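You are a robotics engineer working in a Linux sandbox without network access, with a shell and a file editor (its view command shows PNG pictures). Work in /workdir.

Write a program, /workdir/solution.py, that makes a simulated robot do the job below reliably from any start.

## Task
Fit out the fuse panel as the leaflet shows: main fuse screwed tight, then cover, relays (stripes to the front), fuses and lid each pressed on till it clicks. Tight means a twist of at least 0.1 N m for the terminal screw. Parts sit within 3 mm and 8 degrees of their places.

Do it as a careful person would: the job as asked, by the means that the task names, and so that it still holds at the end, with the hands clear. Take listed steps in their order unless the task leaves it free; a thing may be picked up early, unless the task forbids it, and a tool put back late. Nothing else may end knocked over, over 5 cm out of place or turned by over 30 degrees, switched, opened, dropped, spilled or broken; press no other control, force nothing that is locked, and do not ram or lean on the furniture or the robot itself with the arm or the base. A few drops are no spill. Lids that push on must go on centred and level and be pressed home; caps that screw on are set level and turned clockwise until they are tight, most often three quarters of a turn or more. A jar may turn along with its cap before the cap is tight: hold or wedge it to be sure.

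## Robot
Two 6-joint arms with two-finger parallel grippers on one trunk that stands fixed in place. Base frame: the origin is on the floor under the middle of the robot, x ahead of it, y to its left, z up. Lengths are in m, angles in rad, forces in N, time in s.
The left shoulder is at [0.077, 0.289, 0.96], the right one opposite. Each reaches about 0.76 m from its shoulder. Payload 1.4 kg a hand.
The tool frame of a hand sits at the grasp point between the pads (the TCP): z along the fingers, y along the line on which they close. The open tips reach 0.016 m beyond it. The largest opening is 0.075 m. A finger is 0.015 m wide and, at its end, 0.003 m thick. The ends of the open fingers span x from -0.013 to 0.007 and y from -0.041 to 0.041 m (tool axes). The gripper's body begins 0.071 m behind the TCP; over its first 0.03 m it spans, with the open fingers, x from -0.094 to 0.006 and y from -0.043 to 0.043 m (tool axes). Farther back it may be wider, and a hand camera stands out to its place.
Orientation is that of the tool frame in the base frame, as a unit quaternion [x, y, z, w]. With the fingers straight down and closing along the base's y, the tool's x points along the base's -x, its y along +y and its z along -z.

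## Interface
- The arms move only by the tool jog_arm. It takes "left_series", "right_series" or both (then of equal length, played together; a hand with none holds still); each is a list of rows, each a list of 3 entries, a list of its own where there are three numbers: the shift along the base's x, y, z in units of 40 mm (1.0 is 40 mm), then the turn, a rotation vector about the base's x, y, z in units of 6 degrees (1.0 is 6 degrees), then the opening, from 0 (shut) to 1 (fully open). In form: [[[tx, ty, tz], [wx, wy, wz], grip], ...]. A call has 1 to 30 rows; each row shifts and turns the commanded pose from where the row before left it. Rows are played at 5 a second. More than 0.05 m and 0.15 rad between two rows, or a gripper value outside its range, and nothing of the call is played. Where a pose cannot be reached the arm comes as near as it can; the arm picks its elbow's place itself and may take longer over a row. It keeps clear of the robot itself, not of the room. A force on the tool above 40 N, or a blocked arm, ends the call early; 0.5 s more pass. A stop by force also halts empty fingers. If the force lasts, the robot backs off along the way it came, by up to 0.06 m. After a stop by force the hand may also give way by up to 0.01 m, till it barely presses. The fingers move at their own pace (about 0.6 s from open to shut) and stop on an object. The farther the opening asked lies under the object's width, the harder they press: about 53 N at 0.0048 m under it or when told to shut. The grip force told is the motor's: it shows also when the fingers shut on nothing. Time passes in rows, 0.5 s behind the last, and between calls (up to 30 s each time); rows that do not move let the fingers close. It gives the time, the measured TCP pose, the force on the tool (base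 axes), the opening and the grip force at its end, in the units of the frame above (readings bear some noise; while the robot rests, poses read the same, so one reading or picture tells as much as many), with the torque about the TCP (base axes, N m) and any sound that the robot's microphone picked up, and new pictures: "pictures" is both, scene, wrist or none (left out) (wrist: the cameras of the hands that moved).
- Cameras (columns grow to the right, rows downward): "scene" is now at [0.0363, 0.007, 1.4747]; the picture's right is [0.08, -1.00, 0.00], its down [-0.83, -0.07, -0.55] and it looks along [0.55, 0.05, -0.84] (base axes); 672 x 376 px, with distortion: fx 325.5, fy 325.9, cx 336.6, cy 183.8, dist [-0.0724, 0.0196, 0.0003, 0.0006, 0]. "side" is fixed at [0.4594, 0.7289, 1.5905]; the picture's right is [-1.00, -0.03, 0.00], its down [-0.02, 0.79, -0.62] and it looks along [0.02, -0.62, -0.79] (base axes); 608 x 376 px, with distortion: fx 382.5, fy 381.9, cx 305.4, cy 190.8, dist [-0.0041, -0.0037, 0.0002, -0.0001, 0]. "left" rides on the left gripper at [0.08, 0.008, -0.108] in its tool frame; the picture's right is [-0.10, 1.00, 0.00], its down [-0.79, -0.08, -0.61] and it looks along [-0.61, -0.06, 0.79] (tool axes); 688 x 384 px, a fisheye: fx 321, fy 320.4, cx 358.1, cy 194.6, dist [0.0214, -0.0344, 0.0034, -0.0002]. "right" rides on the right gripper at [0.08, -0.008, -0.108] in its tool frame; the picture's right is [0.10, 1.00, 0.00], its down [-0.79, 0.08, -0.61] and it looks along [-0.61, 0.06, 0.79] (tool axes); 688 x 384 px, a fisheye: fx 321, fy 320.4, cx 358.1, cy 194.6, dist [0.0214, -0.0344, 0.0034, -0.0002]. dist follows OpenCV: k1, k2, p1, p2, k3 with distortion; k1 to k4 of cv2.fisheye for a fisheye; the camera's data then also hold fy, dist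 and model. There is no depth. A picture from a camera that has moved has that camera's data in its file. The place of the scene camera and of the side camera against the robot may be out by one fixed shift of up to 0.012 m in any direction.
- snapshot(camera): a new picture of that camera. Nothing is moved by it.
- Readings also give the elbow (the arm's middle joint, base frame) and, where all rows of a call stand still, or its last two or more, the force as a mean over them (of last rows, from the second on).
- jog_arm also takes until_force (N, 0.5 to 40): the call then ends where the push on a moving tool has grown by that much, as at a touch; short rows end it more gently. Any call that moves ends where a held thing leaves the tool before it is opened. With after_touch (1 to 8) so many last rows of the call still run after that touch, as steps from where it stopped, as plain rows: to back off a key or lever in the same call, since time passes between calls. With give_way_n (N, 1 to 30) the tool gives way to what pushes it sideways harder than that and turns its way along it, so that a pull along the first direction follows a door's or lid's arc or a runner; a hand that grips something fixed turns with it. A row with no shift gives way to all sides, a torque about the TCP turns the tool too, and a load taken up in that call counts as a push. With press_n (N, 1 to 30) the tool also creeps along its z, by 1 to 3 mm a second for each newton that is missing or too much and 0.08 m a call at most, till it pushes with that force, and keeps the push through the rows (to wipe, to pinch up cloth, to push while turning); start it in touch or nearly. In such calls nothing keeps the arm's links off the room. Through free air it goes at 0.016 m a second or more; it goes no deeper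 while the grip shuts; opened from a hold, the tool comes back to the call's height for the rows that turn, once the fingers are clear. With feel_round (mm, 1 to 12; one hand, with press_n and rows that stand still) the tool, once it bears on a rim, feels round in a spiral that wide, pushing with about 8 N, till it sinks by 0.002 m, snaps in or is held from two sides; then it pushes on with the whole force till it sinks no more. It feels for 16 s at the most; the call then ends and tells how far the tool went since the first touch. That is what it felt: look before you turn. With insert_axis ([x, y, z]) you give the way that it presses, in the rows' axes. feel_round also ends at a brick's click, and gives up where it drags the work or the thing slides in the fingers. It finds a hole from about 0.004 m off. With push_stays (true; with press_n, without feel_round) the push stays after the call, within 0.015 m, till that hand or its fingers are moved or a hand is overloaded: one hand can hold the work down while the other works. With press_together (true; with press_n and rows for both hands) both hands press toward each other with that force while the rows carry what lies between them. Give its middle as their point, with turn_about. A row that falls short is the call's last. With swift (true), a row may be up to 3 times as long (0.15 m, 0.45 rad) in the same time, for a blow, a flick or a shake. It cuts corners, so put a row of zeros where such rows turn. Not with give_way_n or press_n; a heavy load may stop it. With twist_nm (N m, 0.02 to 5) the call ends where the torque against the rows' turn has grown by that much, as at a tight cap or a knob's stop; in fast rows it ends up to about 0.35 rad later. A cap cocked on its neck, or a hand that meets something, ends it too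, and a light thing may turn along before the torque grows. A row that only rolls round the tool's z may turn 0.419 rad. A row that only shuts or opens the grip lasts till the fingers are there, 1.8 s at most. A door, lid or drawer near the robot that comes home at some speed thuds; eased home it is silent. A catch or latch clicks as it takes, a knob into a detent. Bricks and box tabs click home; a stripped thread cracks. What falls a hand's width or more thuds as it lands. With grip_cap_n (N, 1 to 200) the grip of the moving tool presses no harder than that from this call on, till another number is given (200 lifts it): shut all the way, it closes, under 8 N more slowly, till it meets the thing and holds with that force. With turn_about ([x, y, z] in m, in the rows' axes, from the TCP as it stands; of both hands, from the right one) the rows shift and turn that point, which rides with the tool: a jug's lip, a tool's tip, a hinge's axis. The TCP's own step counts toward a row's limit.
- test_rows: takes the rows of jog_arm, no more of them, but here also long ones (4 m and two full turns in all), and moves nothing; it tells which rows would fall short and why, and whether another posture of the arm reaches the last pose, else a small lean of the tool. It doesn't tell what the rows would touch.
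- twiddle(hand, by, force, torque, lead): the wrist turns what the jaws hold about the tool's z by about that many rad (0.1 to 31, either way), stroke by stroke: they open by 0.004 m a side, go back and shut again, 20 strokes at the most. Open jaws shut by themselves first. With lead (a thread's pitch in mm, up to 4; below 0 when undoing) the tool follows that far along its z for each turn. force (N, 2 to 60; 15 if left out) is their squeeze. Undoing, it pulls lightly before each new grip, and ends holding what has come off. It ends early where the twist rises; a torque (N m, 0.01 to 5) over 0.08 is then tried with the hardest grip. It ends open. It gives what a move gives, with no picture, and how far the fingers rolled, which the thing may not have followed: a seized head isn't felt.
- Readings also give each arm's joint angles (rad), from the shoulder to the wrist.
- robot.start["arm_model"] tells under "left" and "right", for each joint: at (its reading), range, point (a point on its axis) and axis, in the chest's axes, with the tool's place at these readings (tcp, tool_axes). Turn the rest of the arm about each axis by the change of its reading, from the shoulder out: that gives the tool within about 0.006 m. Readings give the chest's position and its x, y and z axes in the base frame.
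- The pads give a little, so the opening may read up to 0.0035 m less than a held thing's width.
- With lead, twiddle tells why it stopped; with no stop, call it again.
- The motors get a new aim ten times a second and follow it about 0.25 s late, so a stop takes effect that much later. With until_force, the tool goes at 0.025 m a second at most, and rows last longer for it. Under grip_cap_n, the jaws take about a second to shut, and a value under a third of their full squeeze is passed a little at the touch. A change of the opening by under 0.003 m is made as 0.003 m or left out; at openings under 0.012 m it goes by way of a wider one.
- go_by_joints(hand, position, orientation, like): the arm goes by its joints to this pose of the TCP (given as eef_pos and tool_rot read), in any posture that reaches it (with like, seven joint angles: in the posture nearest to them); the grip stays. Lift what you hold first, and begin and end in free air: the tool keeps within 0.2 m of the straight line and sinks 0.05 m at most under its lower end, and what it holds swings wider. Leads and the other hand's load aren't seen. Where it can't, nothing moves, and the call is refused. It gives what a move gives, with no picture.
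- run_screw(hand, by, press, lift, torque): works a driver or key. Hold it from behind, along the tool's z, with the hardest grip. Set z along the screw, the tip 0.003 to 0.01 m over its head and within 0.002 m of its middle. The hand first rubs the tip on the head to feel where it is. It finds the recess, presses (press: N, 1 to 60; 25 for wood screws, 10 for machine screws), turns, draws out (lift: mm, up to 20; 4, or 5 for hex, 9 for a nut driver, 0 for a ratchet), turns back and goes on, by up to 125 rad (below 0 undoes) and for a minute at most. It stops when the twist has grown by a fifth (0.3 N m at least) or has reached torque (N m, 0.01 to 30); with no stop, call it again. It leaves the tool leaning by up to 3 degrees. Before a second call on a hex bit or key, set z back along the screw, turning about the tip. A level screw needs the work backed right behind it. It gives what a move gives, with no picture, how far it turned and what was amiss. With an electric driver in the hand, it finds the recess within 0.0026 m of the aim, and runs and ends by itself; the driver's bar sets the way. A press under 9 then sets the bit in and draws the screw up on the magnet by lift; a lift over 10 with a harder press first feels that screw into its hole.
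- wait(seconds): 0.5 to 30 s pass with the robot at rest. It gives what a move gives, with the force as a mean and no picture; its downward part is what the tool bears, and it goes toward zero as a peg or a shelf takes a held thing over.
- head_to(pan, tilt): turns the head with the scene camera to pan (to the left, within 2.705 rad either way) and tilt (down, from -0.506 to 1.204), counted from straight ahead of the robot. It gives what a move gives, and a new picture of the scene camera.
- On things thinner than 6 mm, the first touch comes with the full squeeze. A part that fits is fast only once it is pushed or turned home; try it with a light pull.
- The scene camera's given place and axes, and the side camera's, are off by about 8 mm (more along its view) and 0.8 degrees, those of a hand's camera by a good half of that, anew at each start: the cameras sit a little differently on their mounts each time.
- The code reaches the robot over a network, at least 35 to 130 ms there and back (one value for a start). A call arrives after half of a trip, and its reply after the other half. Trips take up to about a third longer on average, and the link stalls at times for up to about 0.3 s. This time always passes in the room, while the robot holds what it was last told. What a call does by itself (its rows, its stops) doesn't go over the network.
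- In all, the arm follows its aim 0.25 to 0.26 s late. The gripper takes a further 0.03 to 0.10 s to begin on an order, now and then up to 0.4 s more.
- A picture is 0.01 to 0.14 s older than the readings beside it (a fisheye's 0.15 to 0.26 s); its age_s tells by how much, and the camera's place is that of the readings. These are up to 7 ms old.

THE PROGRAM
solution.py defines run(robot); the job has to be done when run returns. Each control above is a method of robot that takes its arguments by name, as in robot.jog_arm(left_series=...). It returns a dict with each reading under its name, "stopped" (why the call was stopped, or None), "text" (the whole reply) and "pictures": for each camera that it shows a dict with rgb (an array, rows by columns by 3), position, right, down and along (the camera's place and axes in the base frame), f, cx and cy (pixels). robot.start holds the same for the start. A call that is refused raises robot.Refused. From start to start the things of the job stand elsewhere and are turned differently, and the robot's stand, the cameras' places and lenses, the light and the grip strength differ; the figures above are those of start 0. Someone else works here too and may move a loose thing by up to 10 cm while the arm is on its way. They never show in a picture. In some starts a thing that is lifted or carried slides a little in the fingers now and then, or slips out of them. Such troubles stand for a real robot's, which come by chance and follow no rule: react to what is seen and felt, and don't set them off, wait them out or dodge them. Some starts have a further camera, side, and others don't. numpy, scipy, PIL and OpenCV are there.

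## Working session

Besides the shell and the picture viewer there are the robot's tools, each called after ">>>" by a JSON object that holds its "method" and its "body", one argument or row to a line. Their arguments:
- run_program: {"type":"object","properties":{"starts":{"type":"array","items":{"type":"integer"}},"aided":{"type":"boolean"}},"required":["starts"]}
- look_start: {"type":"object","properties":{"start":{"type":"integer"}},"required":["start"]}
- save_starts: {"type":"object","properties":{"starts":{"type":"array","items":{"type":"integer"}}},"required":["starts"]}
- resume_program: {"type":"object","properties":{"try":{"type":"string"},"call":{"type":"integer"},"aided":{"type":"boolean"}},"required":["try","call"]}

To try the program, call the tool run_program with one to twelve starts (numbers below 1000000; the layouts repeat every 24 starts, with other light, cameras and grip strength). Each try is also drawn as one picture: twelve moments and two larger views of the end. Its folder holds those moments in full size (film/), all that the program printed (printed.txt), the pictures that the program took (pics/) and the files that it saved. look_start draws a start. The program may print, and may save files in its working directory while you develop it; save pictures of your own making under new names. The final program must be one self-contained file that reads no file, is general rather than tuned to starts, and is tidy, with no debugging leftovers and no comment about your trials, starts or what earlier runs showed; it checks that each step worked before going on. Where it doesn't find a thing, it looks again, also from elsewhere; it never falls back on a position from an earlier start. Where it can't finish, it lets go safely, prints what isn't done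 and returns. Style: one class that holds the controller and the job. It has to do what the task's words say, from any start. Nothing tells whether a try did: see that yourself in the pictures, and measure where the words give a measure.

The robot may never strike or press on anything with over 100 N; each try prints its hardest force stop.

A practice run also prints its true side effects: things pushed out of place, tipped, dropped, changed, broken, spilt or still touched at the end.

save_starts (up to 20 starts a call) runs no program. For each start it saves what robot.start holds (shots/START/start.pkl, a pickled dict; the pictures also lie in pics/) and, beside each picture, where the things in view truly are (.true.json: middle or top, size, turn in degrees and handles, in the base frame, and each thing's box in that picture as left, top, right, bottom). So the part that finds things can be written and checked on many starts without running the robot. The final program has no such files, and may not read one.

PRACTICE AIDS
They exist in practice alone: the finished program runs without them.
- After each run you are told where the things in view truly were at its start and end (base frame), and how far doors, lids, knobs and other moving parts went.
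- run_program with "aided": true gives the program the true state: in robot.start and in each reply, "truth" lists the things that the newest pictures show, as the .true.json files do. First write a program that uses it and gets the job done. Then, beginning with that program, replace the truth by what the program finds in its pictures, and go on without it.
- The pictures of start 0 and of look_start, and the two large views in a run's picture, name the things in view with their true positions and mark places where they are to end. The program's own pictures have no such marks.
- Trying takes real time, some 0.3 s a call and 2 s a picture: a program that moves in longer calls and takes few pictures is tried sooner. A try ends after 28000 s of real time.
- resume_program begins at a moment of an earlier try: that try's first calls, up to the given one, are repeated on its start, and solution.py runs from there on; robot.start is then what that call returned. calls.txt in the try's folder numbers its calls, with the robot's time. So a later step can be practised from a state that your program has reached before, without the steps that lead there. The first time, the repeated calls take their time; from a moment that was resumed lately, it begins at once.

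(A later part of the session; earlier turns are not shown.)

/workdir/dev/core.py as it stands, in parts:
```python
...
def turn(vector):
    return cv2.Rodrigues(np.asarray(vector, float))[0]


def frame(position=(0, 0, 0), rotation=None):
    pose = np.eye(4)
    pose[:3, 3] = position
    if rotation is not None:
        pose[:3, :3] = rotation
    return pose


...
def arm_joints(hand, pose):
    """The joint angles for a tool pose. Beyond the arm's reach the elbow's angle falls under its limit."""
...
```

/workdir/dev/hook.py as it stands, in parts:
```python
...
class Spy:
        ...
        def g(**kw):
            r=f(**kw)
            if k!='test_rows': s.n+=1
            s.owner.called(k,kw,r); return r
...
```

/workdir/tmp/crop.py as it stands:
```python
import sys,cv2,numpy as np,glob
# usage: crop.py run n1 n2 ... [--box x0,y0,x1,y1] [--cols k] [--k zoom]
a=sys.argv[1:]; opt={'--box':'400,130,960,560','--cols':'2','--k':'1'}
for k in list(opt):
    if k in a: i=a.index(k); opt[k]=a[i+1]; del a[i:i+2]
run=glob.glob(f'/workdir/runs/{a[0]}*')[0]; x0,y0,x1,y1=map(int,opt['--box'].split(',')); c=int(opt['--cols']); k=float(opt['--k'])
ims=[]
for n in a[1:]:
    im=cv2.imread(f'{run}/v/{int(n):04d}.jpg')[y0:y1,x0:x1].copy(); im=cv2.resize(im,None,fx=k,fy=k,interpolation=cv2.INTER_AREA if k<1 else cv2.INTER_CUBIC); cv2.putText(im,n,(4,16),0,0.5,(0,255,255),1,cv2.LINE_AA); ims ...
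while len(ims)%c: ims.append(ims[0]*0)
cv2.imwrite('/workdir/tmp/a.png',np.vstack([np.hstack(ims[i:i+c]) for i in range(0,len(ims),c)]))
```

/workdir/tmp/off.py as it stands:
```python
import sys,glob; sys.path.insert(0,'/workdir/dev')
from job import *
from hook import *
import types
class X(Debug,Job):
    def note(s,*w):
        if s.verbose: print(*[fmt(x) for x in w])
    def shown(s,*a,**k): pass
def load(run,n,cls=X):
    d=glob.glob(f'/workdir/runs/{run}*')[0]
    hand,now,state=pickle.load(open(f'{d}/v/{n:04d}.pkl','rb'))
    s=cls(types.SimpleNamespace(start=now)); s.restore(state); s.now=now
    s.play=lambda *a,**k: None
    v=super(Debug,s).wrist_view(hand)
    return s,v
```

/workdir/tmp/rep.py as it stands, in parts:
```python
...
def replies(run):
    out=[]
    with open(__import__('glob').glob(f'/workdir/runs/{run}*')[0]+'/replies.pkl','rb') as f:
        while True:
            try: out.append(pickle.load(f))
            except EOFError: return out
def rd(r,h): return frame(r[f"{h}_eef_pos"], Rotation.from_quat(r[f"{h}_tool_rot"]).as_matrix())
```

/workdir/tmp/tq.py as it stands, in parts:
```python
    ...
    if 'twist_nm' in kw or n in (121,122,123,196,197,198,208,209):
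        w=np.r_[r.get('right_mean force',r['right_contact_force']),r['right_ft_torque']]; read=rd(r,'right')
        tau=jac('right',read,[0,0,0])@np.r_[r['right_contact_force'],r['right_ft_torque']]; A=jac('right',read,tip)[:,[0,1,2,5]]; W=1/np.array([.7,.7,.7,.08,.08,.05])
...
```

View /workdir/tmp/a.png

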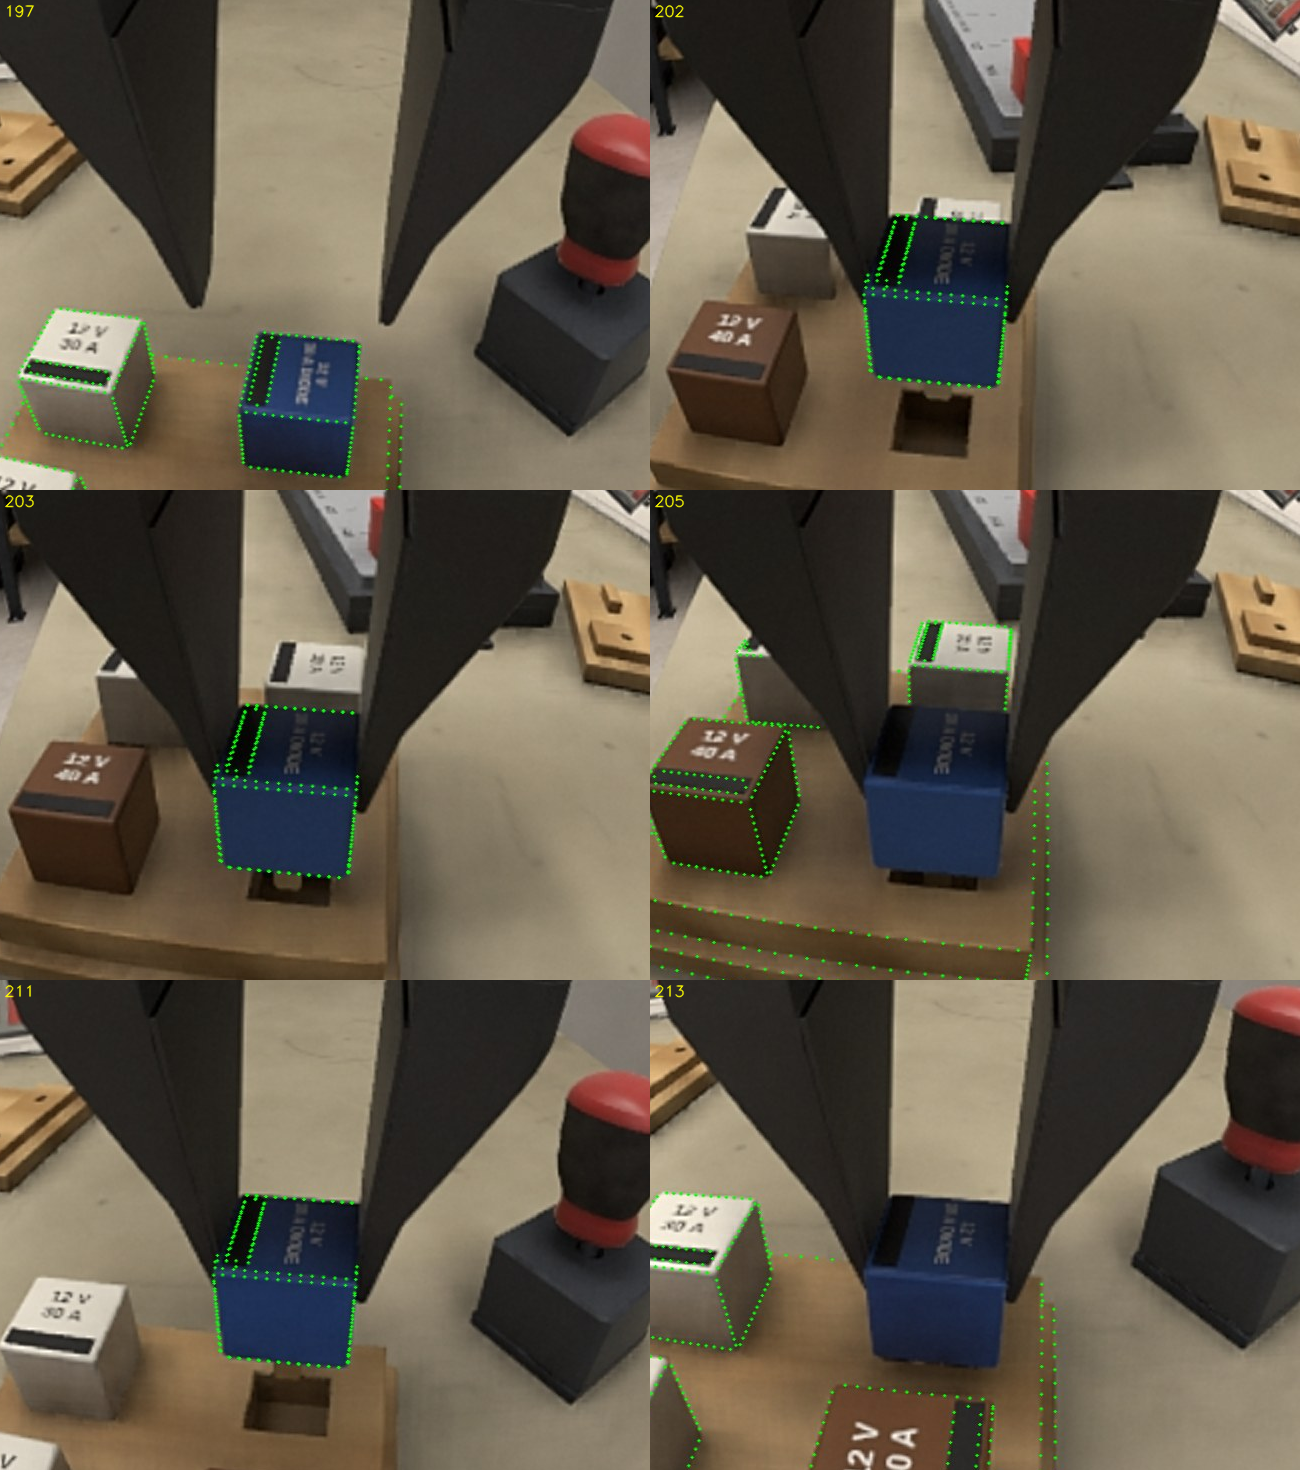

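```bash
cd /workdir; for d in runs/0*; do n=$(grep -cE "MOVED|SLID|left the fingers" $d/dbg.txt 2>/dev/null); if [ "${n:-0}" != "0" ]; then echo "== $d"; grep -E "MOVED|SLID|left the fingers" $d/dbg.txt | cut -c1-130 | head -8; fi; done; ls runs | tr '\n' ' '
```

```text
== runs/038_start38
[59] SLID [ 1.16  4.77 -3.17] [ 1.79 -0.16  0.05]
[80] SLID [ 0.41  3.36 -1.75] [ 2.74 -0.23  0.07]
== runs/039_start38
[136] SLID [0.31 1.81 3.56] [ 1.15 -0.14  0.04]
== runs/040_start38
[62] SLID [ 3.69  2.04 -2.79] [ 0.57 -0.56  0.10]
== runs/041_start38
[60] SLID [ 0.95  5.22 -2.88] [ 1.87 -0.13  0.03]
== runs/045_start43
[89] SLID [-0.91 -4.27  1.56] [-2.30  0.61 -0.05]
[104] SLID [-1.17 -5.54  2.03] [-3.59  1.00 -0.06]
[174] SLID [ 2.98  2.98 -1.24] [ 1.63 -1.70 -0.07]
003_start1 004_start1 005_start16 006_start1 006_start10 006_start16 007_start16 008_start0 008_start1 008_start10 008_start11 008_start2 008_start3 008_start4 008_start5 008_start6 008_start7 008_start8 008_start9 009_start16 010_start16 011_start16 012_start16 013_start16 014_start16 015_start16 016_start16 017_start16 018_start16 019_start16 020_start16 021_start16 022_start16 023_start16 024_start16 025_start16 026_start16 027_start16 028_start16 029_start16 030_start16 031_start16 032_start16 033_start16 034_start16 035_start16 036_start16 037_start16 038_start38 039_start38 040_start38 041_start38 042_start43 043_start43 044_start43 045_start43 
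```

```bash
cd /workdir; sed -n '/===== 4 tight/,/===== 5 tight/p' runs/045_start43/dbg.txt | cut -c1-190 | head -130
```

```text
[62] ===== 4 tightening screw 0 138.70 cpu 5.66
[62] CHECKPOINT s4 call 62 t 138.70 real 123.00
[62] travel room 31.37 lift 0.0750
[63] locate stand 0.24 42 [-17.59  -4.58  -0.11] [ 0.01  0.02 19.52]
[63]    shift 19.10
[63] travel room 24.34 lift 0
[64] locate stand 0.57 76 [-11.27  -4.57   0.55] [-0.01  0.00 28.64]
[64]    shift 15.21
[64] fit driver 0.88 67 [-0.07  0.52  0.42] [ 0.62  1.07 12.95]
[64] fit driver 0.88 67 [-0.09  0.52  0.42] [ 0.62  1.08 12.87]
[64] fit driver 0.63 43 [ 0.52 -0.89  0.17] [ -0.02   0.81 -27.78]
[64] pick driver right tilt 55.00 heading 35.52 margin 0.73
[64] travel room 20.13 lift 0.0150
[65] locate stand 0.80 105 [-0.90 -5.99  4.13] [-0.02 -0.41  3.53]
[65]    shift 9.66
[66] locate stand 0.83 110 [-0.84 -6.30  4.04] [-0.05 -0.41  3.47]
[66]    shift 9.84
[67] locate stand 0.73 78 [0.04 0.69 1.89] [ 0.04 -0.01  0.16]
[67]    shift 1.99
[69] shut t 161.00 tip [ -71.03 -418.33   40.65] F [-0.88 -0.06  1.06] M [0.00 0.03 0.01] open 31.00 55.70
[69] hold driver [ 0.26 -0.02 -0.63] [-0.02  0.03  0.06]
[70] strokes 104.00 from 73.01
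[70] travel room 35.91 lift 0.0500
[71] locate panel 0.53 144 [4.46 2.26 2.99] [ 0.36 -0.40 -0.28]
[71]    shift 4.20
[71] fit driver 0.70 86 [ 0.72 -0.45 -0.92] [-0.20 -0.56  0.00]
[71] fit driver 0.71 89 [ 1.31 -0.41 -1.07] [-0.07 -1.53  0.03]
[71] off seat [-4.18  5.49 11.17] [0.95 0.63 0.28] F [-0.70  0.50 -1.60] 167.70
[72] locate panel 0.72 175 [ 1.65 -0.32  0.55] [-0.09 -0.09 -0.05]
[72]    shift 1.59
[72] fit driver 0.77 95 [ 0.14 -0.01 -0.11] [ 0.02 -0.13 -0.01]
[72] fit driver 0.83 99 [ 4.10  0.35 -1.83] [ 0.11 -0.52 -0.02]
[72] off seat [ 2.65 -2.94 12.74] [-0.35 -0.72 -0.32] F [-3.50 -0.50 -1.80] 170.00
[72] locate panel 0.73 175 [ 1.37 -0.30  0.62] [-0.09 -0.07 -0.02]
[72]    shift 1.45
[72] fit driver 0.75 92 [-0.00  0.03 -0.00] [ 0.08 -0.01  0.00]
[72] fit driver 0.76 96 [ 0.36  0.07 -0.07] [ 0.15 -0.54  0.00]
[73] locate panel 0.88 199 [0.57 0.97 1.33] [ 0.03 -0.05  0.01]
[73]    shift 1.65
[73] fit driver 0.68 83 [-0.45 -0.05  0.14] [-0.05  0.34  0.00]
[73] fit driver 0.70 86 [-0.45 -0.09  0.15] [-0.13  0.11 -0.00]
[74] out of sight panel
[74] fit driver 0.67 81 [-1.92 -0.13  0.56] [-0.13  1.46  0.01]
[74] fit driver 0.69 84 [-2.05 -0.17  0.65] [-0.15  1.07  0.00]
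[75] locate panel 0.72 167 [-0.55 -0.75 -1.46] [-0.27  0.09  0.08]
[75]    shift 1.02
[75] fit driver 0.72 89 [ 2.58  0.15 -0.76] [ 0.12 -2.00 -0.02]
[75] fit driver 0.73 91 [ 2.71  0.17 -0.81] [ 0.14 -2.02 -0.05]
[75] hover 0 [2.92 2.12 4.15] tilt 54.07 [(-156.0, 0.795), (-137.0, 0.795)]
[76] locate panel 0.69 159 [-1.58 -0.67 -2.94] [-0.35  0.25  0.05]
[76]    shift 2.48
[76] fit driver 0.66 80 [ 1.38  0.14 -0.01] [-0.04 -0.78 -0.01]
[76] FELT [-1.59  0.63  7.59] dz -3.07 tcp [-6.55 -0.43 77.59] tilt 53.29 F [ 1.60 -0.10  6.30]
[78] locate panel 0.73 164 [ 1.13 -0.21  0.24] [-0.08 -0.08  0.04]
[78]    shift 1.15
[78] fit driver 0.82 97 [-3.64 -0.33  1.44] [-0.06  2.63 -0.07]
[78] fit driver 0.82 98 [-3.62 -0.34  1.52] [-0.01  1.71 -0.08]
[78] hover 0 [-3.19  1.68 -1.24] tilt 55.92 [(-156.0, 0.795), (-136.0, 0.795)]
[79] locate panel 0.57 117 [-2.08 -1.32 -2.60] [-0.38  0.20  0.10]
[79]    shift 2.44
[79] fit driver 0.59 73 [-0.90 -0.19  0.00] [-0.18 -2.46 -0.06]
[79] FELT [ 0.26 -0.04  1.17] dz -0.86 tcp [-3.92 -0.40 77.05] tilt 53.46 F [-3.20  0.00  1.30]
[81] locate panel 0.27 48 [4.37 0.51 0.14] [ 0.09 -0.37 -0.23]
[81]    shift 3.19
[82] locate panel 0.76 178 [ 0.85  0.17 -0.51] [-0.16 -0.05  0.07]
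[82]    shift 1.04
[82] fit driver 0.78 94 [-1.08 -0.08  1.07] [ 0.12  0.82 -0.02]
[82] fit driver 0.79 94 [-1.26 -0.01  1.07] [ 0.26  1.57 -0.03]
[82] hover 0 [0.43 0.03 2.74] tilt 54.28 [(-156.0, 0.795), (-137.0, 0.795)]
[83] rise 4.20 0.83 [(-156.0, 0.795), (-137.0, 0.795)]
[84] off seat [ 0.58 -0.33 -1.59] [ -0.23  -0.49 -25.30] F [-3.10 -1.60  6.90] 197.30
[84] turned 98.00 twist 0.0328 -1.59
[85] locate panel 0.73 147 [ 0.80 -0.05  0.37] [-0.17 -0.03 -0.03]
[85]    shift 1.02
[85] fit driver 0.75 90 [-0.36  0.06 -0.05] [-0.00  0.27 -0.01]
[85] fit driver 0.76 92 [-0.52  0.10 -0.07] [0.09 0.99 0.00]
[85] hover 1 [3.21 0.97 0.49] tilt 54.55 [(-156.0, 0.795), (155.0, 0.795)]
[86] locate panel 0.66 157 [ 0.54 -0.06  1.98] [ 0.03  0.01 -0.06]
[86]    shift 1.98
[86] fit driver 0.80 96 [-0.27 -0.10  0.03] [ 0.00  0.23 -0.01]
[86] fit driver 0.80 95 [-0.42 -0.07  0.01] [ 0.07  0.86 -0.02]
[86] hover 1 [ 0.38 -0.79 -0.48] tilt 54.78 [(-156.0, 0.795), (155.0, 0.795)]
[87] locate panel 0.63 132 [-1.57 -0.23 -2.04] [-0.27  0.22  0.07]
[87]    shift 1.82
[87] fit driver 0.68 82 [0.88 0.10 0.01] [ 0.01 -0.69 -0.01]
[87] FELT [-0.86  0.32  3.55] dz -1.35 tcp [-6.41 -0.44 77.35] tilt 54.09 F [ 1.30 -0.20  4.00]
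[89] locate panel 0.70 180 [2.00 0.50 2.10] [ 0.05 -0.10 -0.12]
[89]    shift 2.60
[89] fit driver 0.65 79 [ 0.35 -0.07 -0.10] [-0.02 -0.26 -0.01]
[89] fit driver 0.81 97 [-4.00 -0.45  1.46] [-0.12  2.12 -0.05]
[89] SLID [-0.91 -4.27  1.56] [-2.30  0.61 -0.05]
[89] hover 1 [-0.76 -0.60 -0.60] tilt 56.21 [(-156.0, 0.795), (155.0, 0.795)]
[90] locate panel 0.65 133 [-1.02 -0.50 -1.40] [-0.22  0.11 -0.06]
[90]    shift 1.36
[90] fit driver 0.60 75 [-1.91 -0.11  0.01] [ 0.35 -3.13  0.00]
[90] FELT [0.79 0.06 0.60] dz -0.99 tcp [-1.08  0.27 76.91] tilt 53.08 F [ 1.40 -1.90  5.20]
[92] rise 3.00 0.45 [(-156.0, 0.795), (156.0, 0.795)]
[93] off seat [9.04 1.11 9.98] [  0.22  -2.42 -25.47] F [-4.40 -0.80 11.30] 215.20
[93] turned 98.00 twist 0.0482 9.98
[94] locate panel 0.33 55 [ 3.66  0.08 -1.28] [-0.04 -0.32 -0.19]
[94]    shift 2.87
[95] locate panel 0.81 198 [ 1.09 -0.22 -0.74] [-0.22 -0.07  0.03]
[95]    shift 1.08
[95] fit driver 0.74 90 [-0.08 -0.06  1.28] [-0.11  0.07 -0.00]
[95] fit driver 0.79 93 [-0.53 -0.09  1.03] [-0.29  2.67  0.04]
[95] hover 2 [ 1.13 -0.58  2.30] tilt 53.15 [(-156.0, 0.795), (146.0, 0.795)]
[96] off seat [ 3.89 -1.62  3.84] [ -0.42  -1.47 -25.56] F [-3.30 -1.70  9.00] 223.30
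[96] turned 98.00 twist 0.0298 3.84
[97] locate panel 0.34 55 [ 4.67 -0.44 -2.25] [-0.16 -0.41 -0.22]
[97]    shift 3.86
[98] locate panel 0.76 176 [ 1.14 -0.14 -0.62] [-0.19 -0.07  0.03]
[98]    shift 1.11
[98] fit driver 0.75 92 [-1.43 -0.02  0.10] [-0.03  1.08 -0.00]
[98] fit driver 0.80 96 [-2.11 -0.10 -0.12] [-0.28  3.65  0.02]
[98] hover 3 [-0.46  0.75  0.55] tilt 54.23 [(-156.0, 0.795), (147.0, 0.795)]
[99] locate panel 0.56 130 [-2.62 -0.03 -2.22] [-0.13  0.28  0.17]
[99]    shift 2.68
[99] fit driver 0.69 85 [0.44 0.07 0.02] [-0.01 -0.83 -0.05]
[99] FELT [-0.53  0.24  2.54] dz -1.08 tcp [-2.34 -0.09 76.63] tilt 53.40 F [ 3.20 -0.80  6.20]
[101] locate panel 0.57 130 [3.75 1.60 2.70] [ 0.24 -0.24 -0.06]
[101]    shift 4.11
[101] fit driver 0.73 88 [-2.79 -0.30  0.90] [-0.17  2.07 -0.01]
[101] fit driver 0.80 96 [-3.43 -0.34  0.89] [-0.25  4.00 -0.00]
[101] hover 3 [-1.34  1.34  1.12] tilt 55.47 [(-156.0, 0.795), (141.0, 0.795)]
[102] locate panel 0.64 147 [-3.42 -0.87 -2.51] [-0.23  0.27  0.32]
[102]    shift 3.11
[102] fit driver 0.62 76 [1.17 0.13 0.01] [-0.08 -1.11 -0.06]
[102] FELT [-1.18  0.46  5.40] dz -2.07 tcp [-5.89 -0.63 77.90] tilt 54.36 F [ 3.70 -1.50  4.70]
[104] locate panel 0.59 153 [3.54 0.95 2.18] [ 0.13 -0.18 -0.25]
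[104]    shift 3.40
```

```bash
cd /workdir; cat tmp/rep.py; cat > tmp/t50.py <<'E'
from off import *
d='/workdir/runs/045_start43/replies.pkl'
R=[]
with open(d,'rb') as f:
    while True:
        try: R.append(pickle.load(f))
        except EOFError: break
for n,k,kw,r in R:
    if n in (74,84,93,96,108,119,121):
        print(n,k,{a:b for a,b in kw.items() if 'series' not in a}, len(kw['right_series']))
        print('  ',[l for l in r['text'].split('\n') if not l.startswith(('left_','right_','chest','head','truth'))])
        print('  ',r['right_eef_pos'],r['right_joint angles'],r['right_contact_force'])
        for t in r.get('truth') or []:
            if 'screw' in t['name']: print('     ',t['name'],t['centre'],t['yaw'],t['tilt'],t['foot_top_z'])
E
cd tmp && python3 t50.py
```

```text
import sys; sys.path.insert(0,'/workdir/dev')
from hook import *
def replies(run):
    out=[]
    with open(__import__('glob').glob(f'/workdir/runs/{run}*')[0]+'/replies.pkl','rb') as f:
        while True:
            try: out.append(pickle.load(f))
            except EOFError: return out
def rd(r,h): return frame(r[f"{h}_eef_pos"], Rotation.from_quat(r[f"{h}_tool_rot"]).as_matrix())
74 jog_arm {'pictures': 'wrist'} 11
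   ['t: 176.4', "right joints allow a turn about the tool's z of: [1.222, -0.349]"]
   [0.6416, -0.0449, 0.8872] [0.553, 1.129, 0.0, 0.681, 0.618, 2.302, 0.745] [-3.5, -3.4, -0.7]
      terminal screw [0.59, -0.053, 0.787] -156.0 0 [0.779, 0.795]
      terminal screw [0.64, -0.053, 0.787] -139.0 0 [0.779, 0.795]
84 jog_arm {'swift': True, 'twist_nm': 0.15} 11
   ['t: 197.3', "right joints allow a turn about the tool's z of: [1.222, -0.524]"]
   [0.6377, -0.0446, 0.8784] [0.559, 1.101, 0.0, 0.771, 0.553, 2.311, 0.757] [-3.1, -1.6, 6.9]
      terminal screw [0.59, -0.053, 0.787] -156.0 0 [0.779, 0.795]
      terminal screw [0.641, -0.053, 0.787] 152.0 0 [0.779, 0.795]
93 jog_arm {'swift': True, 'twist_nm': 0.15} 11
   ['t: 215.2', "right joints allow a turn about the tool's z of: [1.222, -0.349]"]
   [0.6448, -0.0446, 0.89] [0.553, 1.133, 0.0, 0.67, 0.609, 2.311, 0.752] [-4.4, -0.8, 11.3]
      terminal screw [0.59, -0.053, 0.787] -156.0 0 [0.779, 0.795]
      terminal screw [0.641, -0.053, 0.787] 145.0 0 [0.779, 0.795]
96 jog_arm {'swift': True, 'twist_nm': 0.15} 11
   ['t: 223.3', "right joints allow a turn about the tool's z of: [1.222, -0.349]"]
   [0.643, -0.0465, 0.883] [0.552, 1.129, 0.0, 0.7, 0.597, 2.309, 0.75] [-3.3, -1.7, 9.0]
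      terminal screw [0.59, -0.053, 0.787] -156.0 0 [0.779, 0.795]
      terminal screw [0.641, -0.053, 0.787] 145.0 0 [0.779, 0.795]
108 jog_arm {'swift': True, 'twist_nm': 0.15} 11
   ['t: 249.5', "right joints allow a turn about the tool's z of: [1.222, -2.793]"]
   [0.6373, -0.046, 0.8756] [0.565, 1.065, 0.0, 0.881, 0.442, 2.339, 0.724] [-2.8, -1.2, 5.7]
      terminal screw [0.59, -0.053, 0.787] -156.0 0 [0.779, 0.795]
      terminal screw [0.64, -0.053, 0.787] 59.0 0 [0.779, 0.795]
119 jog_arm {'swift': True, 'twist_nm': 0.15} 11
   ['t: 275.4', "right joints allow a turn about the tool's z of: [1.222, -2.793]"]
   [0.586, -0.046, 0.8756] [0.611, 0.848, 0.0, 1.276, 0.291, 2.339, 0.754] [-2.5, -2.0, 6.3]
      terminal screw [0.59, -0.053, 0.787] 151.0 0 [0.779, 0.795]
      terminal screw [0.64, -0.053, 0.787] 61.0 0 [0.779, 0.795]
121 jog_arm {'swift': True, 'twist_nm': 0.15} 11
   ['t: 281.3', "right joints allow a turn about the tool's z of: [1.222, -2.793]"]
   [0.5861, -0.0463, 0.8757] [0.611, 0.843, 0.0, 1.285, 0.279, 2.335, 0.747] [-2.3, -2.0, 4.8]
      terminal screw [0.589, -0.053, 0.787] 63.0 0 [0.779, 0.795]
      terminal screw [0.64, -0.053, 0.787] 61.0 0 [0.779, 0.795]
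```

```bash
cd /workdir; cat > tmp/t50.py <<'E'
from off import *
from rep import *
R={n:(k,kw,r) for n,k,kw,r in replies('045')}
for n in (84,93,96,108,119):
    m=n+1
    try: s,v=load('045',m)
    except FileNotFoundError: continue
    aim=s.aim['right']
    for row in R[m][1]['right_series'][::-1]:
        aim=frame(aim[:3,3]-np.array(row[0])*0.04, turn(-np.array(row[1])*6*DEG)@aim[:3,:3])
    read=rd(R[n][2],'right'); g=gap(aim,read)
    print(n,'aim',aim[:3,3]*1e3,'read-aim',g[:3]*1e3,g[3:]/DEG,'joints aim',arm_joints('right',aim),'read',arm_joints('right',read), R[n][2]['right_contact_force'],R[n][2]['right_ft_torque'], R[n][2]['right_opening'])
E
cd tmp && python3 t50.py; cd ..; python3 tmp/crop.py 045 82 85 90 95 98 105 --box 380,60,1000,700 --cols 3 --k 0.75 && echo ok
```

```text
84 aim [626.43 -46.33 859.07] read-aim [11.27  1.73 19.33] [-0.19 -4.23 -0.90] joints aim [0.56 1.11 0.79 0.60 2.27 0.77] read [0.56 1.10 0.77 0.55 2.31 0.76] [-3.1, -1.6, 6.9] [0.0, 0.03, 0.02] 0.031
93 aim [629.79 -46.98 860.08] read-aim [15.01  2.38 29.92] [-0.27 -5.93 -1.21] joints aim [0.55 1.15 0.70 0.66 2.25 0.77] read [0.55 1.13 0.67 0.61 2.31 0.75] [-4.4, -0.8, 11.3] [-0.03, 0.2, 0.04] 0.031
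96 aim [629.63 -47.10 858.57] read-aim [13.37  0.60 24.43] [-0.69 -5.07 -1.18] joints aim [0.55 1.14 0.72 0.65 2.25 0.77] read [0.55 1.14 0.69 0.61 2.31 0.75] [-3.3, -1.7, 9.0] [-0.12, 0.13, 0.02] 0.031
119 aim [576.47 -49.58 857.97] read-aim [ 9.53  3.58 17.63] [-0.01 -3.97 -0.66] joints aim [0.60 0.86 1.28 0.34 2.30 0.77] read [0.61 0.85 1.27 0.30 2.34 0.76] [-2.5, -2.0, 6.3] [0.01, 0.02, 0.0] 0.031
ok
```

View /workdir/tmp/a.png

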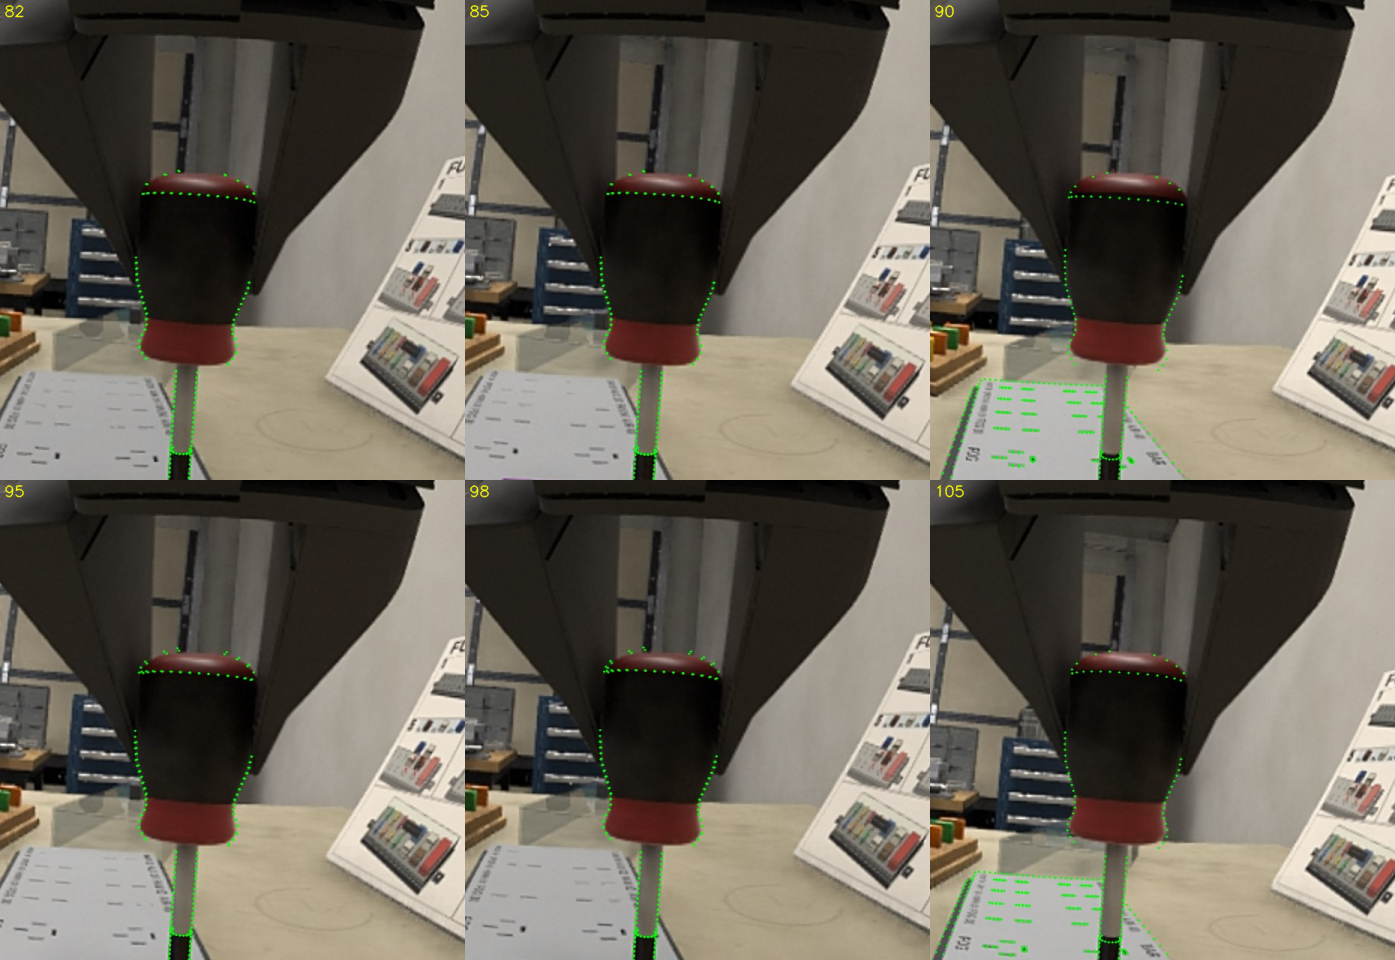

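```bash
cd /workdir; python3 tmp/crop.py 045 82 90 95 105 110 120 --box 330,500,900,768 --cols 2 --k 1.3 && echo ok
```

```text
ok
```

View /workdir/tmp/a.png

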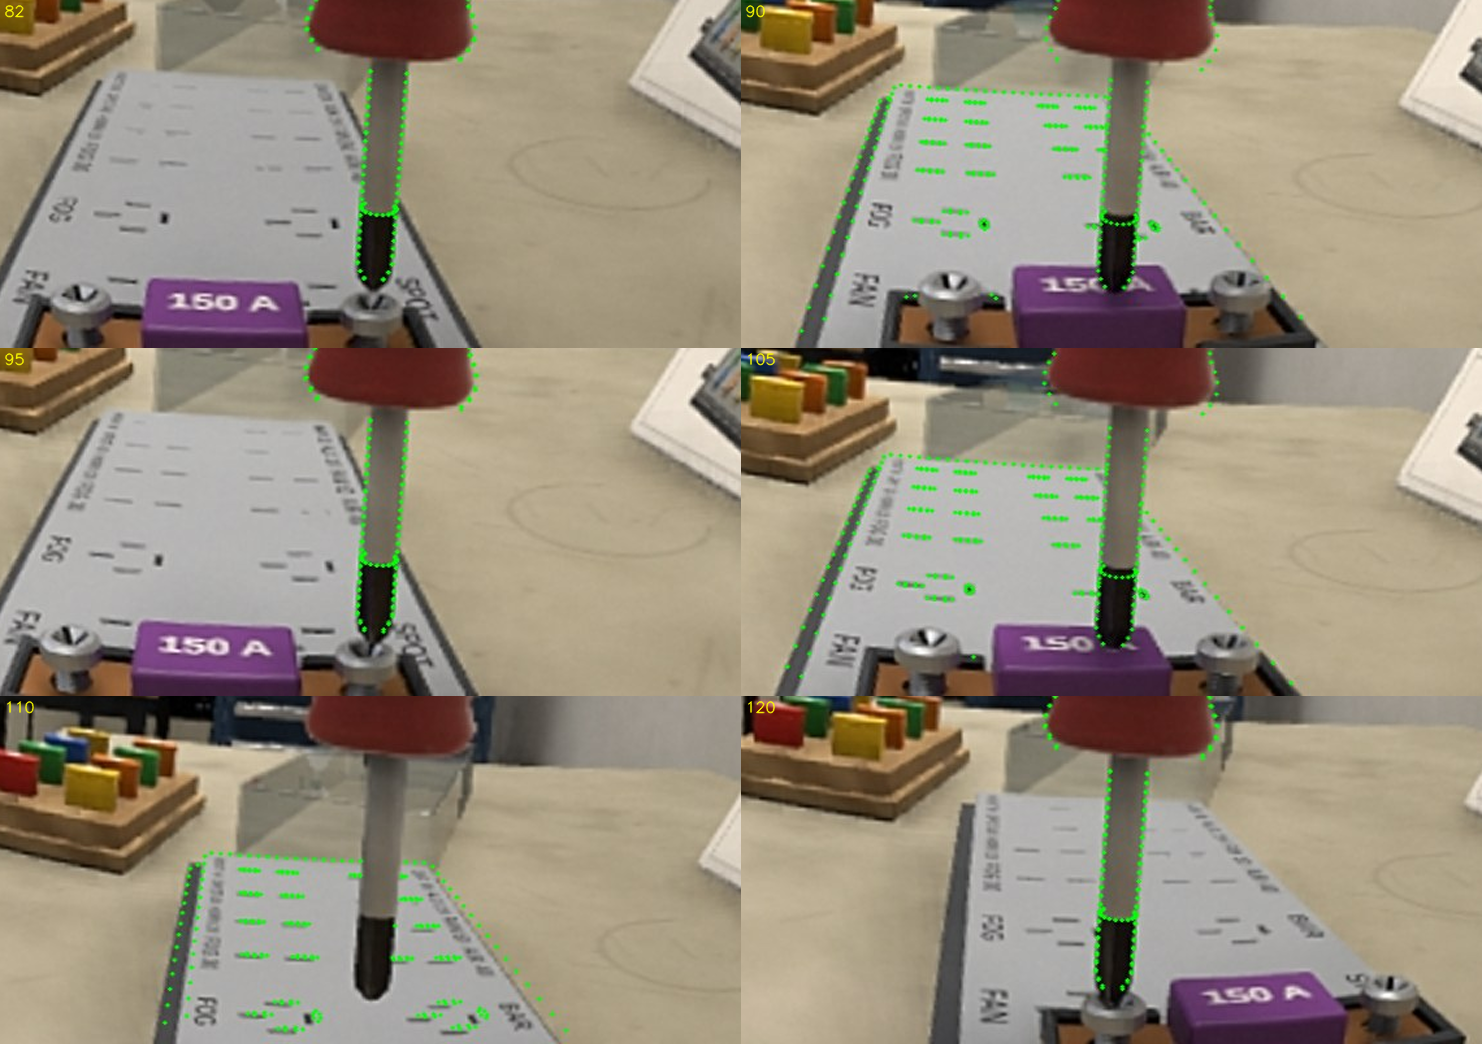

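```bash
cd /workdir; grep -h "FELT" runs/041_start38/dbg.txt runs/045_start43/dbg.txt | cut -c1-140; cat dev/viz.py; cat tmp/t43.py | head -60
```

```text
[65] FELT [0.00 0.03 1.64] dz -1.27 tcp [-5.85  0.07 76.05] tilt 41.28 F [-0.80 -1.50  7.30]
[84] FELT [ 0.30 -0.08 -0.49] dz 0.15 tcp [-4.88  0.14 76.25] tilt 41.54 F [0.70 0.30 7.50]
[105] FELT [ 0.23 -0.02 -0.50] dz 0.21 tcp [-3.96  0.16 76.44] tilt 42.44 F [ 0.90 -1.00  8.40]
[132] FELT [ 0.04 -0.04 -0.15] dz 0.0743 tcp [-3.69  0.03 76.64] tilt 43.29 F [ 1.90 -0.40  5.70]
[152] FELT [ 0.34 -0.04 -0.55] dz 0.16 tcp [-3.03  0.08 76.95] tilt 43.67 F [-0.90 -1.60  3.40]
[169] FELT [ 0.14  0.09 -0.22] dz 0.0590 tcp [-2.72  0.07 77.34] tilt 41.74 F [ 0.30 -0.40  5.60]
[176] FELT [ 0.12  0.01 -0.39] dz 0.22 tcp [-2.17  0.14 77.35] tilt 40.20 F [ 0.30 -0.40  5.30]
[200] FELT [ 0.05  0.14 -0.16] dz 0.0904 tcp [-1.80  0.07 77.62] tilt 38.70 F [ 2.30 -0.10  4.50]
[212] FELT [ 0.62 -0.15 -3.98] dz 2.77 tcp [ 4.84  0.71 74.60] tilt 35.99 F [-0.70  0.30  5.90]
[76] FELT [-1.59  0.63  7.59] dz -3.07 tcp [-6.55 -0.43 77.59] tilt 53.29 F [ 1.60 -0.10  6.30]
[79] FELT [ 0.26 -0.04  1.17] dz -0.86 tcp [-3.92 -0.40 77.05] tilt 53.46 F [-3.20  0.00  1.30]
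[87] FELT [-0.86  0.32  3.55] dz -1.35 tcp [-6.41 -0.44 77.35] tilt 54.09 F [ 1.30 -0.20  4.00]
[90] FELT [0.79 0.06 0.60] dz -0.99 tcp [-1.08  0.27 76.91] tilt 53.08 F [ 1.40 -1.90  5.20]
[99] FELT [-0.53  0.24  2.54] dz -1.08 tcp [-2.34 -0.09 76.63] tilt 53.40 F [ 3.20 -0.80  6.20]
[102] FELT [-1.18  0.46  5.40] dz -2.07 tcp [-5.89 -0.63 77.90] tilt 54.36 F [ 3.70 -1.50  4.70]
[105] FELT [ 1.44 -0.12 -0.83] dz -0.84 tcp [-2.15  0.04 76.36] tilt 57.40 F [2.20 0.60 5.20]
[116] FELT [0.94 0.13 1.58] dz -1.63 tcp [-1.84  0.24 77.39] tilt 55.64 F [-3.00 -0.80  3.00]
[128] FELT [ 0.96 -0.07 -2.00] dz 0.34 tcp [-6.31 -0.11 75.42] tilt 62.00 F [-1.90 -0.70  6.20]
[136] FELT [-0.76 -0.03  0.73] dz 0.36 tcp [-2.85 -0.15 75.96] tilt 55.93 F [-1.20 -0.40  6.40]
[171] FELT [ 1.13 -0.41 -4.56] dz 1.73 tcp [-2.28 -0.02 74.49] tilt 59.73 F [-1.40 -0.30  4.50]
from core import *
import pickle, json
def up(view,k=2.0,gain=1.2):
    return np.ascontiguousarray(np.clip(cv2.resize(view.rgb,None,fx=k,fy=k,interpolation=cv2.INTER_CUBIC)*gain,0,255).astype(np.uint8))
def draw(im,view,part,pose,k=2.0,col=(0,255,0),blockers=()):
    m=visible_marks(view,part,pose,blockers)
    for u in project(view,carry(pose,m[:,:3])):
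        cv2.circle(im,tuple(int(round(v*16)) for v in (u+.5)*k-.5),int(16*min(1.5,max(1,k/3.5))),col,-1,cv2.LINE_AA,4)
    return im
def zoom(view,point,half=60,k=4,parts=(),gain=1.2,halfy=None):
    im=up(view,k,gain)
    for a in parts: draw(im,view,a[0],a[1],k,*a[2:])
    u=(project(view,np.array(point,float))*k).astype(int); h=int(half*k); hy=int((halfy or half)*k)
    u=np.clip(u,0,np.array(im.shape[1::-1]))
    im=cv2.copyMakeBorder(im,hy,hy,h,h,0)[u[1]:u[1]+2*hy,u[0]:u[0]+2*h]
    return np.ascontiguousarray(im[::-1,::-1] if view.fisheye else im)
def sheet(ims,cols,path='tmp/a.png',labels=None):
    ims=[np.ascontiguousarray(i) for i in ims]
    if labels:
        for im,l in zip(ims,labels): cv2.putText(im,str(l),(4,16),0,0.5,(255,255,0),1,cv2.LINE_AA)
    while len(ims)%cols: ims.append(ims[0]*0)
    cv2.imwrite(path,np.vstack([np.hstack(ims[i:i+cols]) for i in range(0,len(ims),cols)])[:,:,::-1])
def ortho(view,pose,z,size,res):
    a=np.arange(size[0]/2,-size[0]/2,-res); b=np.arange(size[1]/2,-size[1]/2,-res)
    A,B=np.meshgrid(a,b,indexing='ij')
    return sample(view.rgb,project(view,carry(pose,np.stack([A,B,A*0+z],-1))))
def grid(im,size,res,step=0.005):
    im=np.ascontiguousarray(np.clip(im,0,255).astype(np.uint8))
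    for a in np.arange(-0.2,0.2001,step):
        for b in np.arange(-0.2,0.2001,step):
            big=abs(a/step/4-round(a/step/4))<.01 and abs(b/step/4-round(b/step/4))<.01
            cv2.circle(im,(int(round((size[1]/2-b)/res)),int(round((size[0]/2-a)/res))),2 if big else 0,(255,0,0) if abs(a)+abs(b)<1e-6 else (0,255,255),-1)
    return im
from off import *
import measure,re
measure.finger_block=lambda v: list(v.blockers)+v.others
def gather(root,ok=lambda s:True,every=1):
  views=[];poses=[]
  for f in sorted(glob.glob('../runs/0[2-4]*/dbg.txt')):
    run=f.split('/')[2]; seen={}
    for l in open(f):
        m=re.match(r'\[(\d+)\] locate '+root+r' (\S+)',l)
        if m: seen[int(m[1])]=max(seen.get(int(m[1]),0),float(m[2]))
    for n,q in list(seen.items())[::every]:
        if q<0.5: continue
        try: s,v=load(run,n)
        except Exception as e: continue
        if not ok(s): continue
        s.verbose=False
        if not s.locate(v,root,[],span=0.05): continue
        v.others=s.blockers([root]); v.s=s; v.tag=(run,n)
        views.append(v); poses.append(s.pose(root))
  return views,poses
if __name__=='__main__':
  views,poses=gather('tray',lambda s:s.things['main fuse'].on=='tray')
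  def f(p):
    g=lambda *k: tuple(p[x] for x in k)
    board=box(p['w'],g('y0','y1'),g('z0','z1'))
    rests=[box(x,p['rw'],(p['z1'],20)) for x in (g('r0','r1'),(-p['r1'],-p['r0']))]
    return joined((np.eye(4),model([board,box(p['sw'],g('s0','s1'),g('z1','z2')),*rests])),(flat(0,0,20*MM),main_fuse_model()))
  p=dict(w=90,y0=-82,y1=29.5,z0=2,z1=12,z2=18,sw=80,s0=-72,s1=-44,rw=28,r0=16,r1=24)
  p,poses=measure.bundle(views,poses,f,p,list(p),reaches=(4,3,2,2,1.5,1.5))
  for root,L in (('fuse rack',159.3),('relay rack',119.6)):
    views,poses=gather(root,lambda s:sum(t.on==root for t in s.things.values())==(8 if root[0]=='f' else 4)); print(root,len(views))
    s=views[-1].s; parts=[(t.at,t.model) for t in s.things.values() if t.on==root]
    def f(p): return joined((np.eye(4),model([box(p['w'],p['l'],(p['z0'],p['z1'])),box(p['w2'],p['l2'],(p['z1'],p['z2']))])),*parts)
    p=dict(w=109.3,l=L,z0=0,z1=12,w2=99.5,l2=L-10,z2=26)
    measure.bundle(views,poses,f,p,[],reaches=(4,3,2,2,1.5,1.5)) if 0 else None
    p,poses=measure.bundle(views,poses,f,p,list(p),reaches=(6,5,4,3,2,2,1.5,1.5))
```

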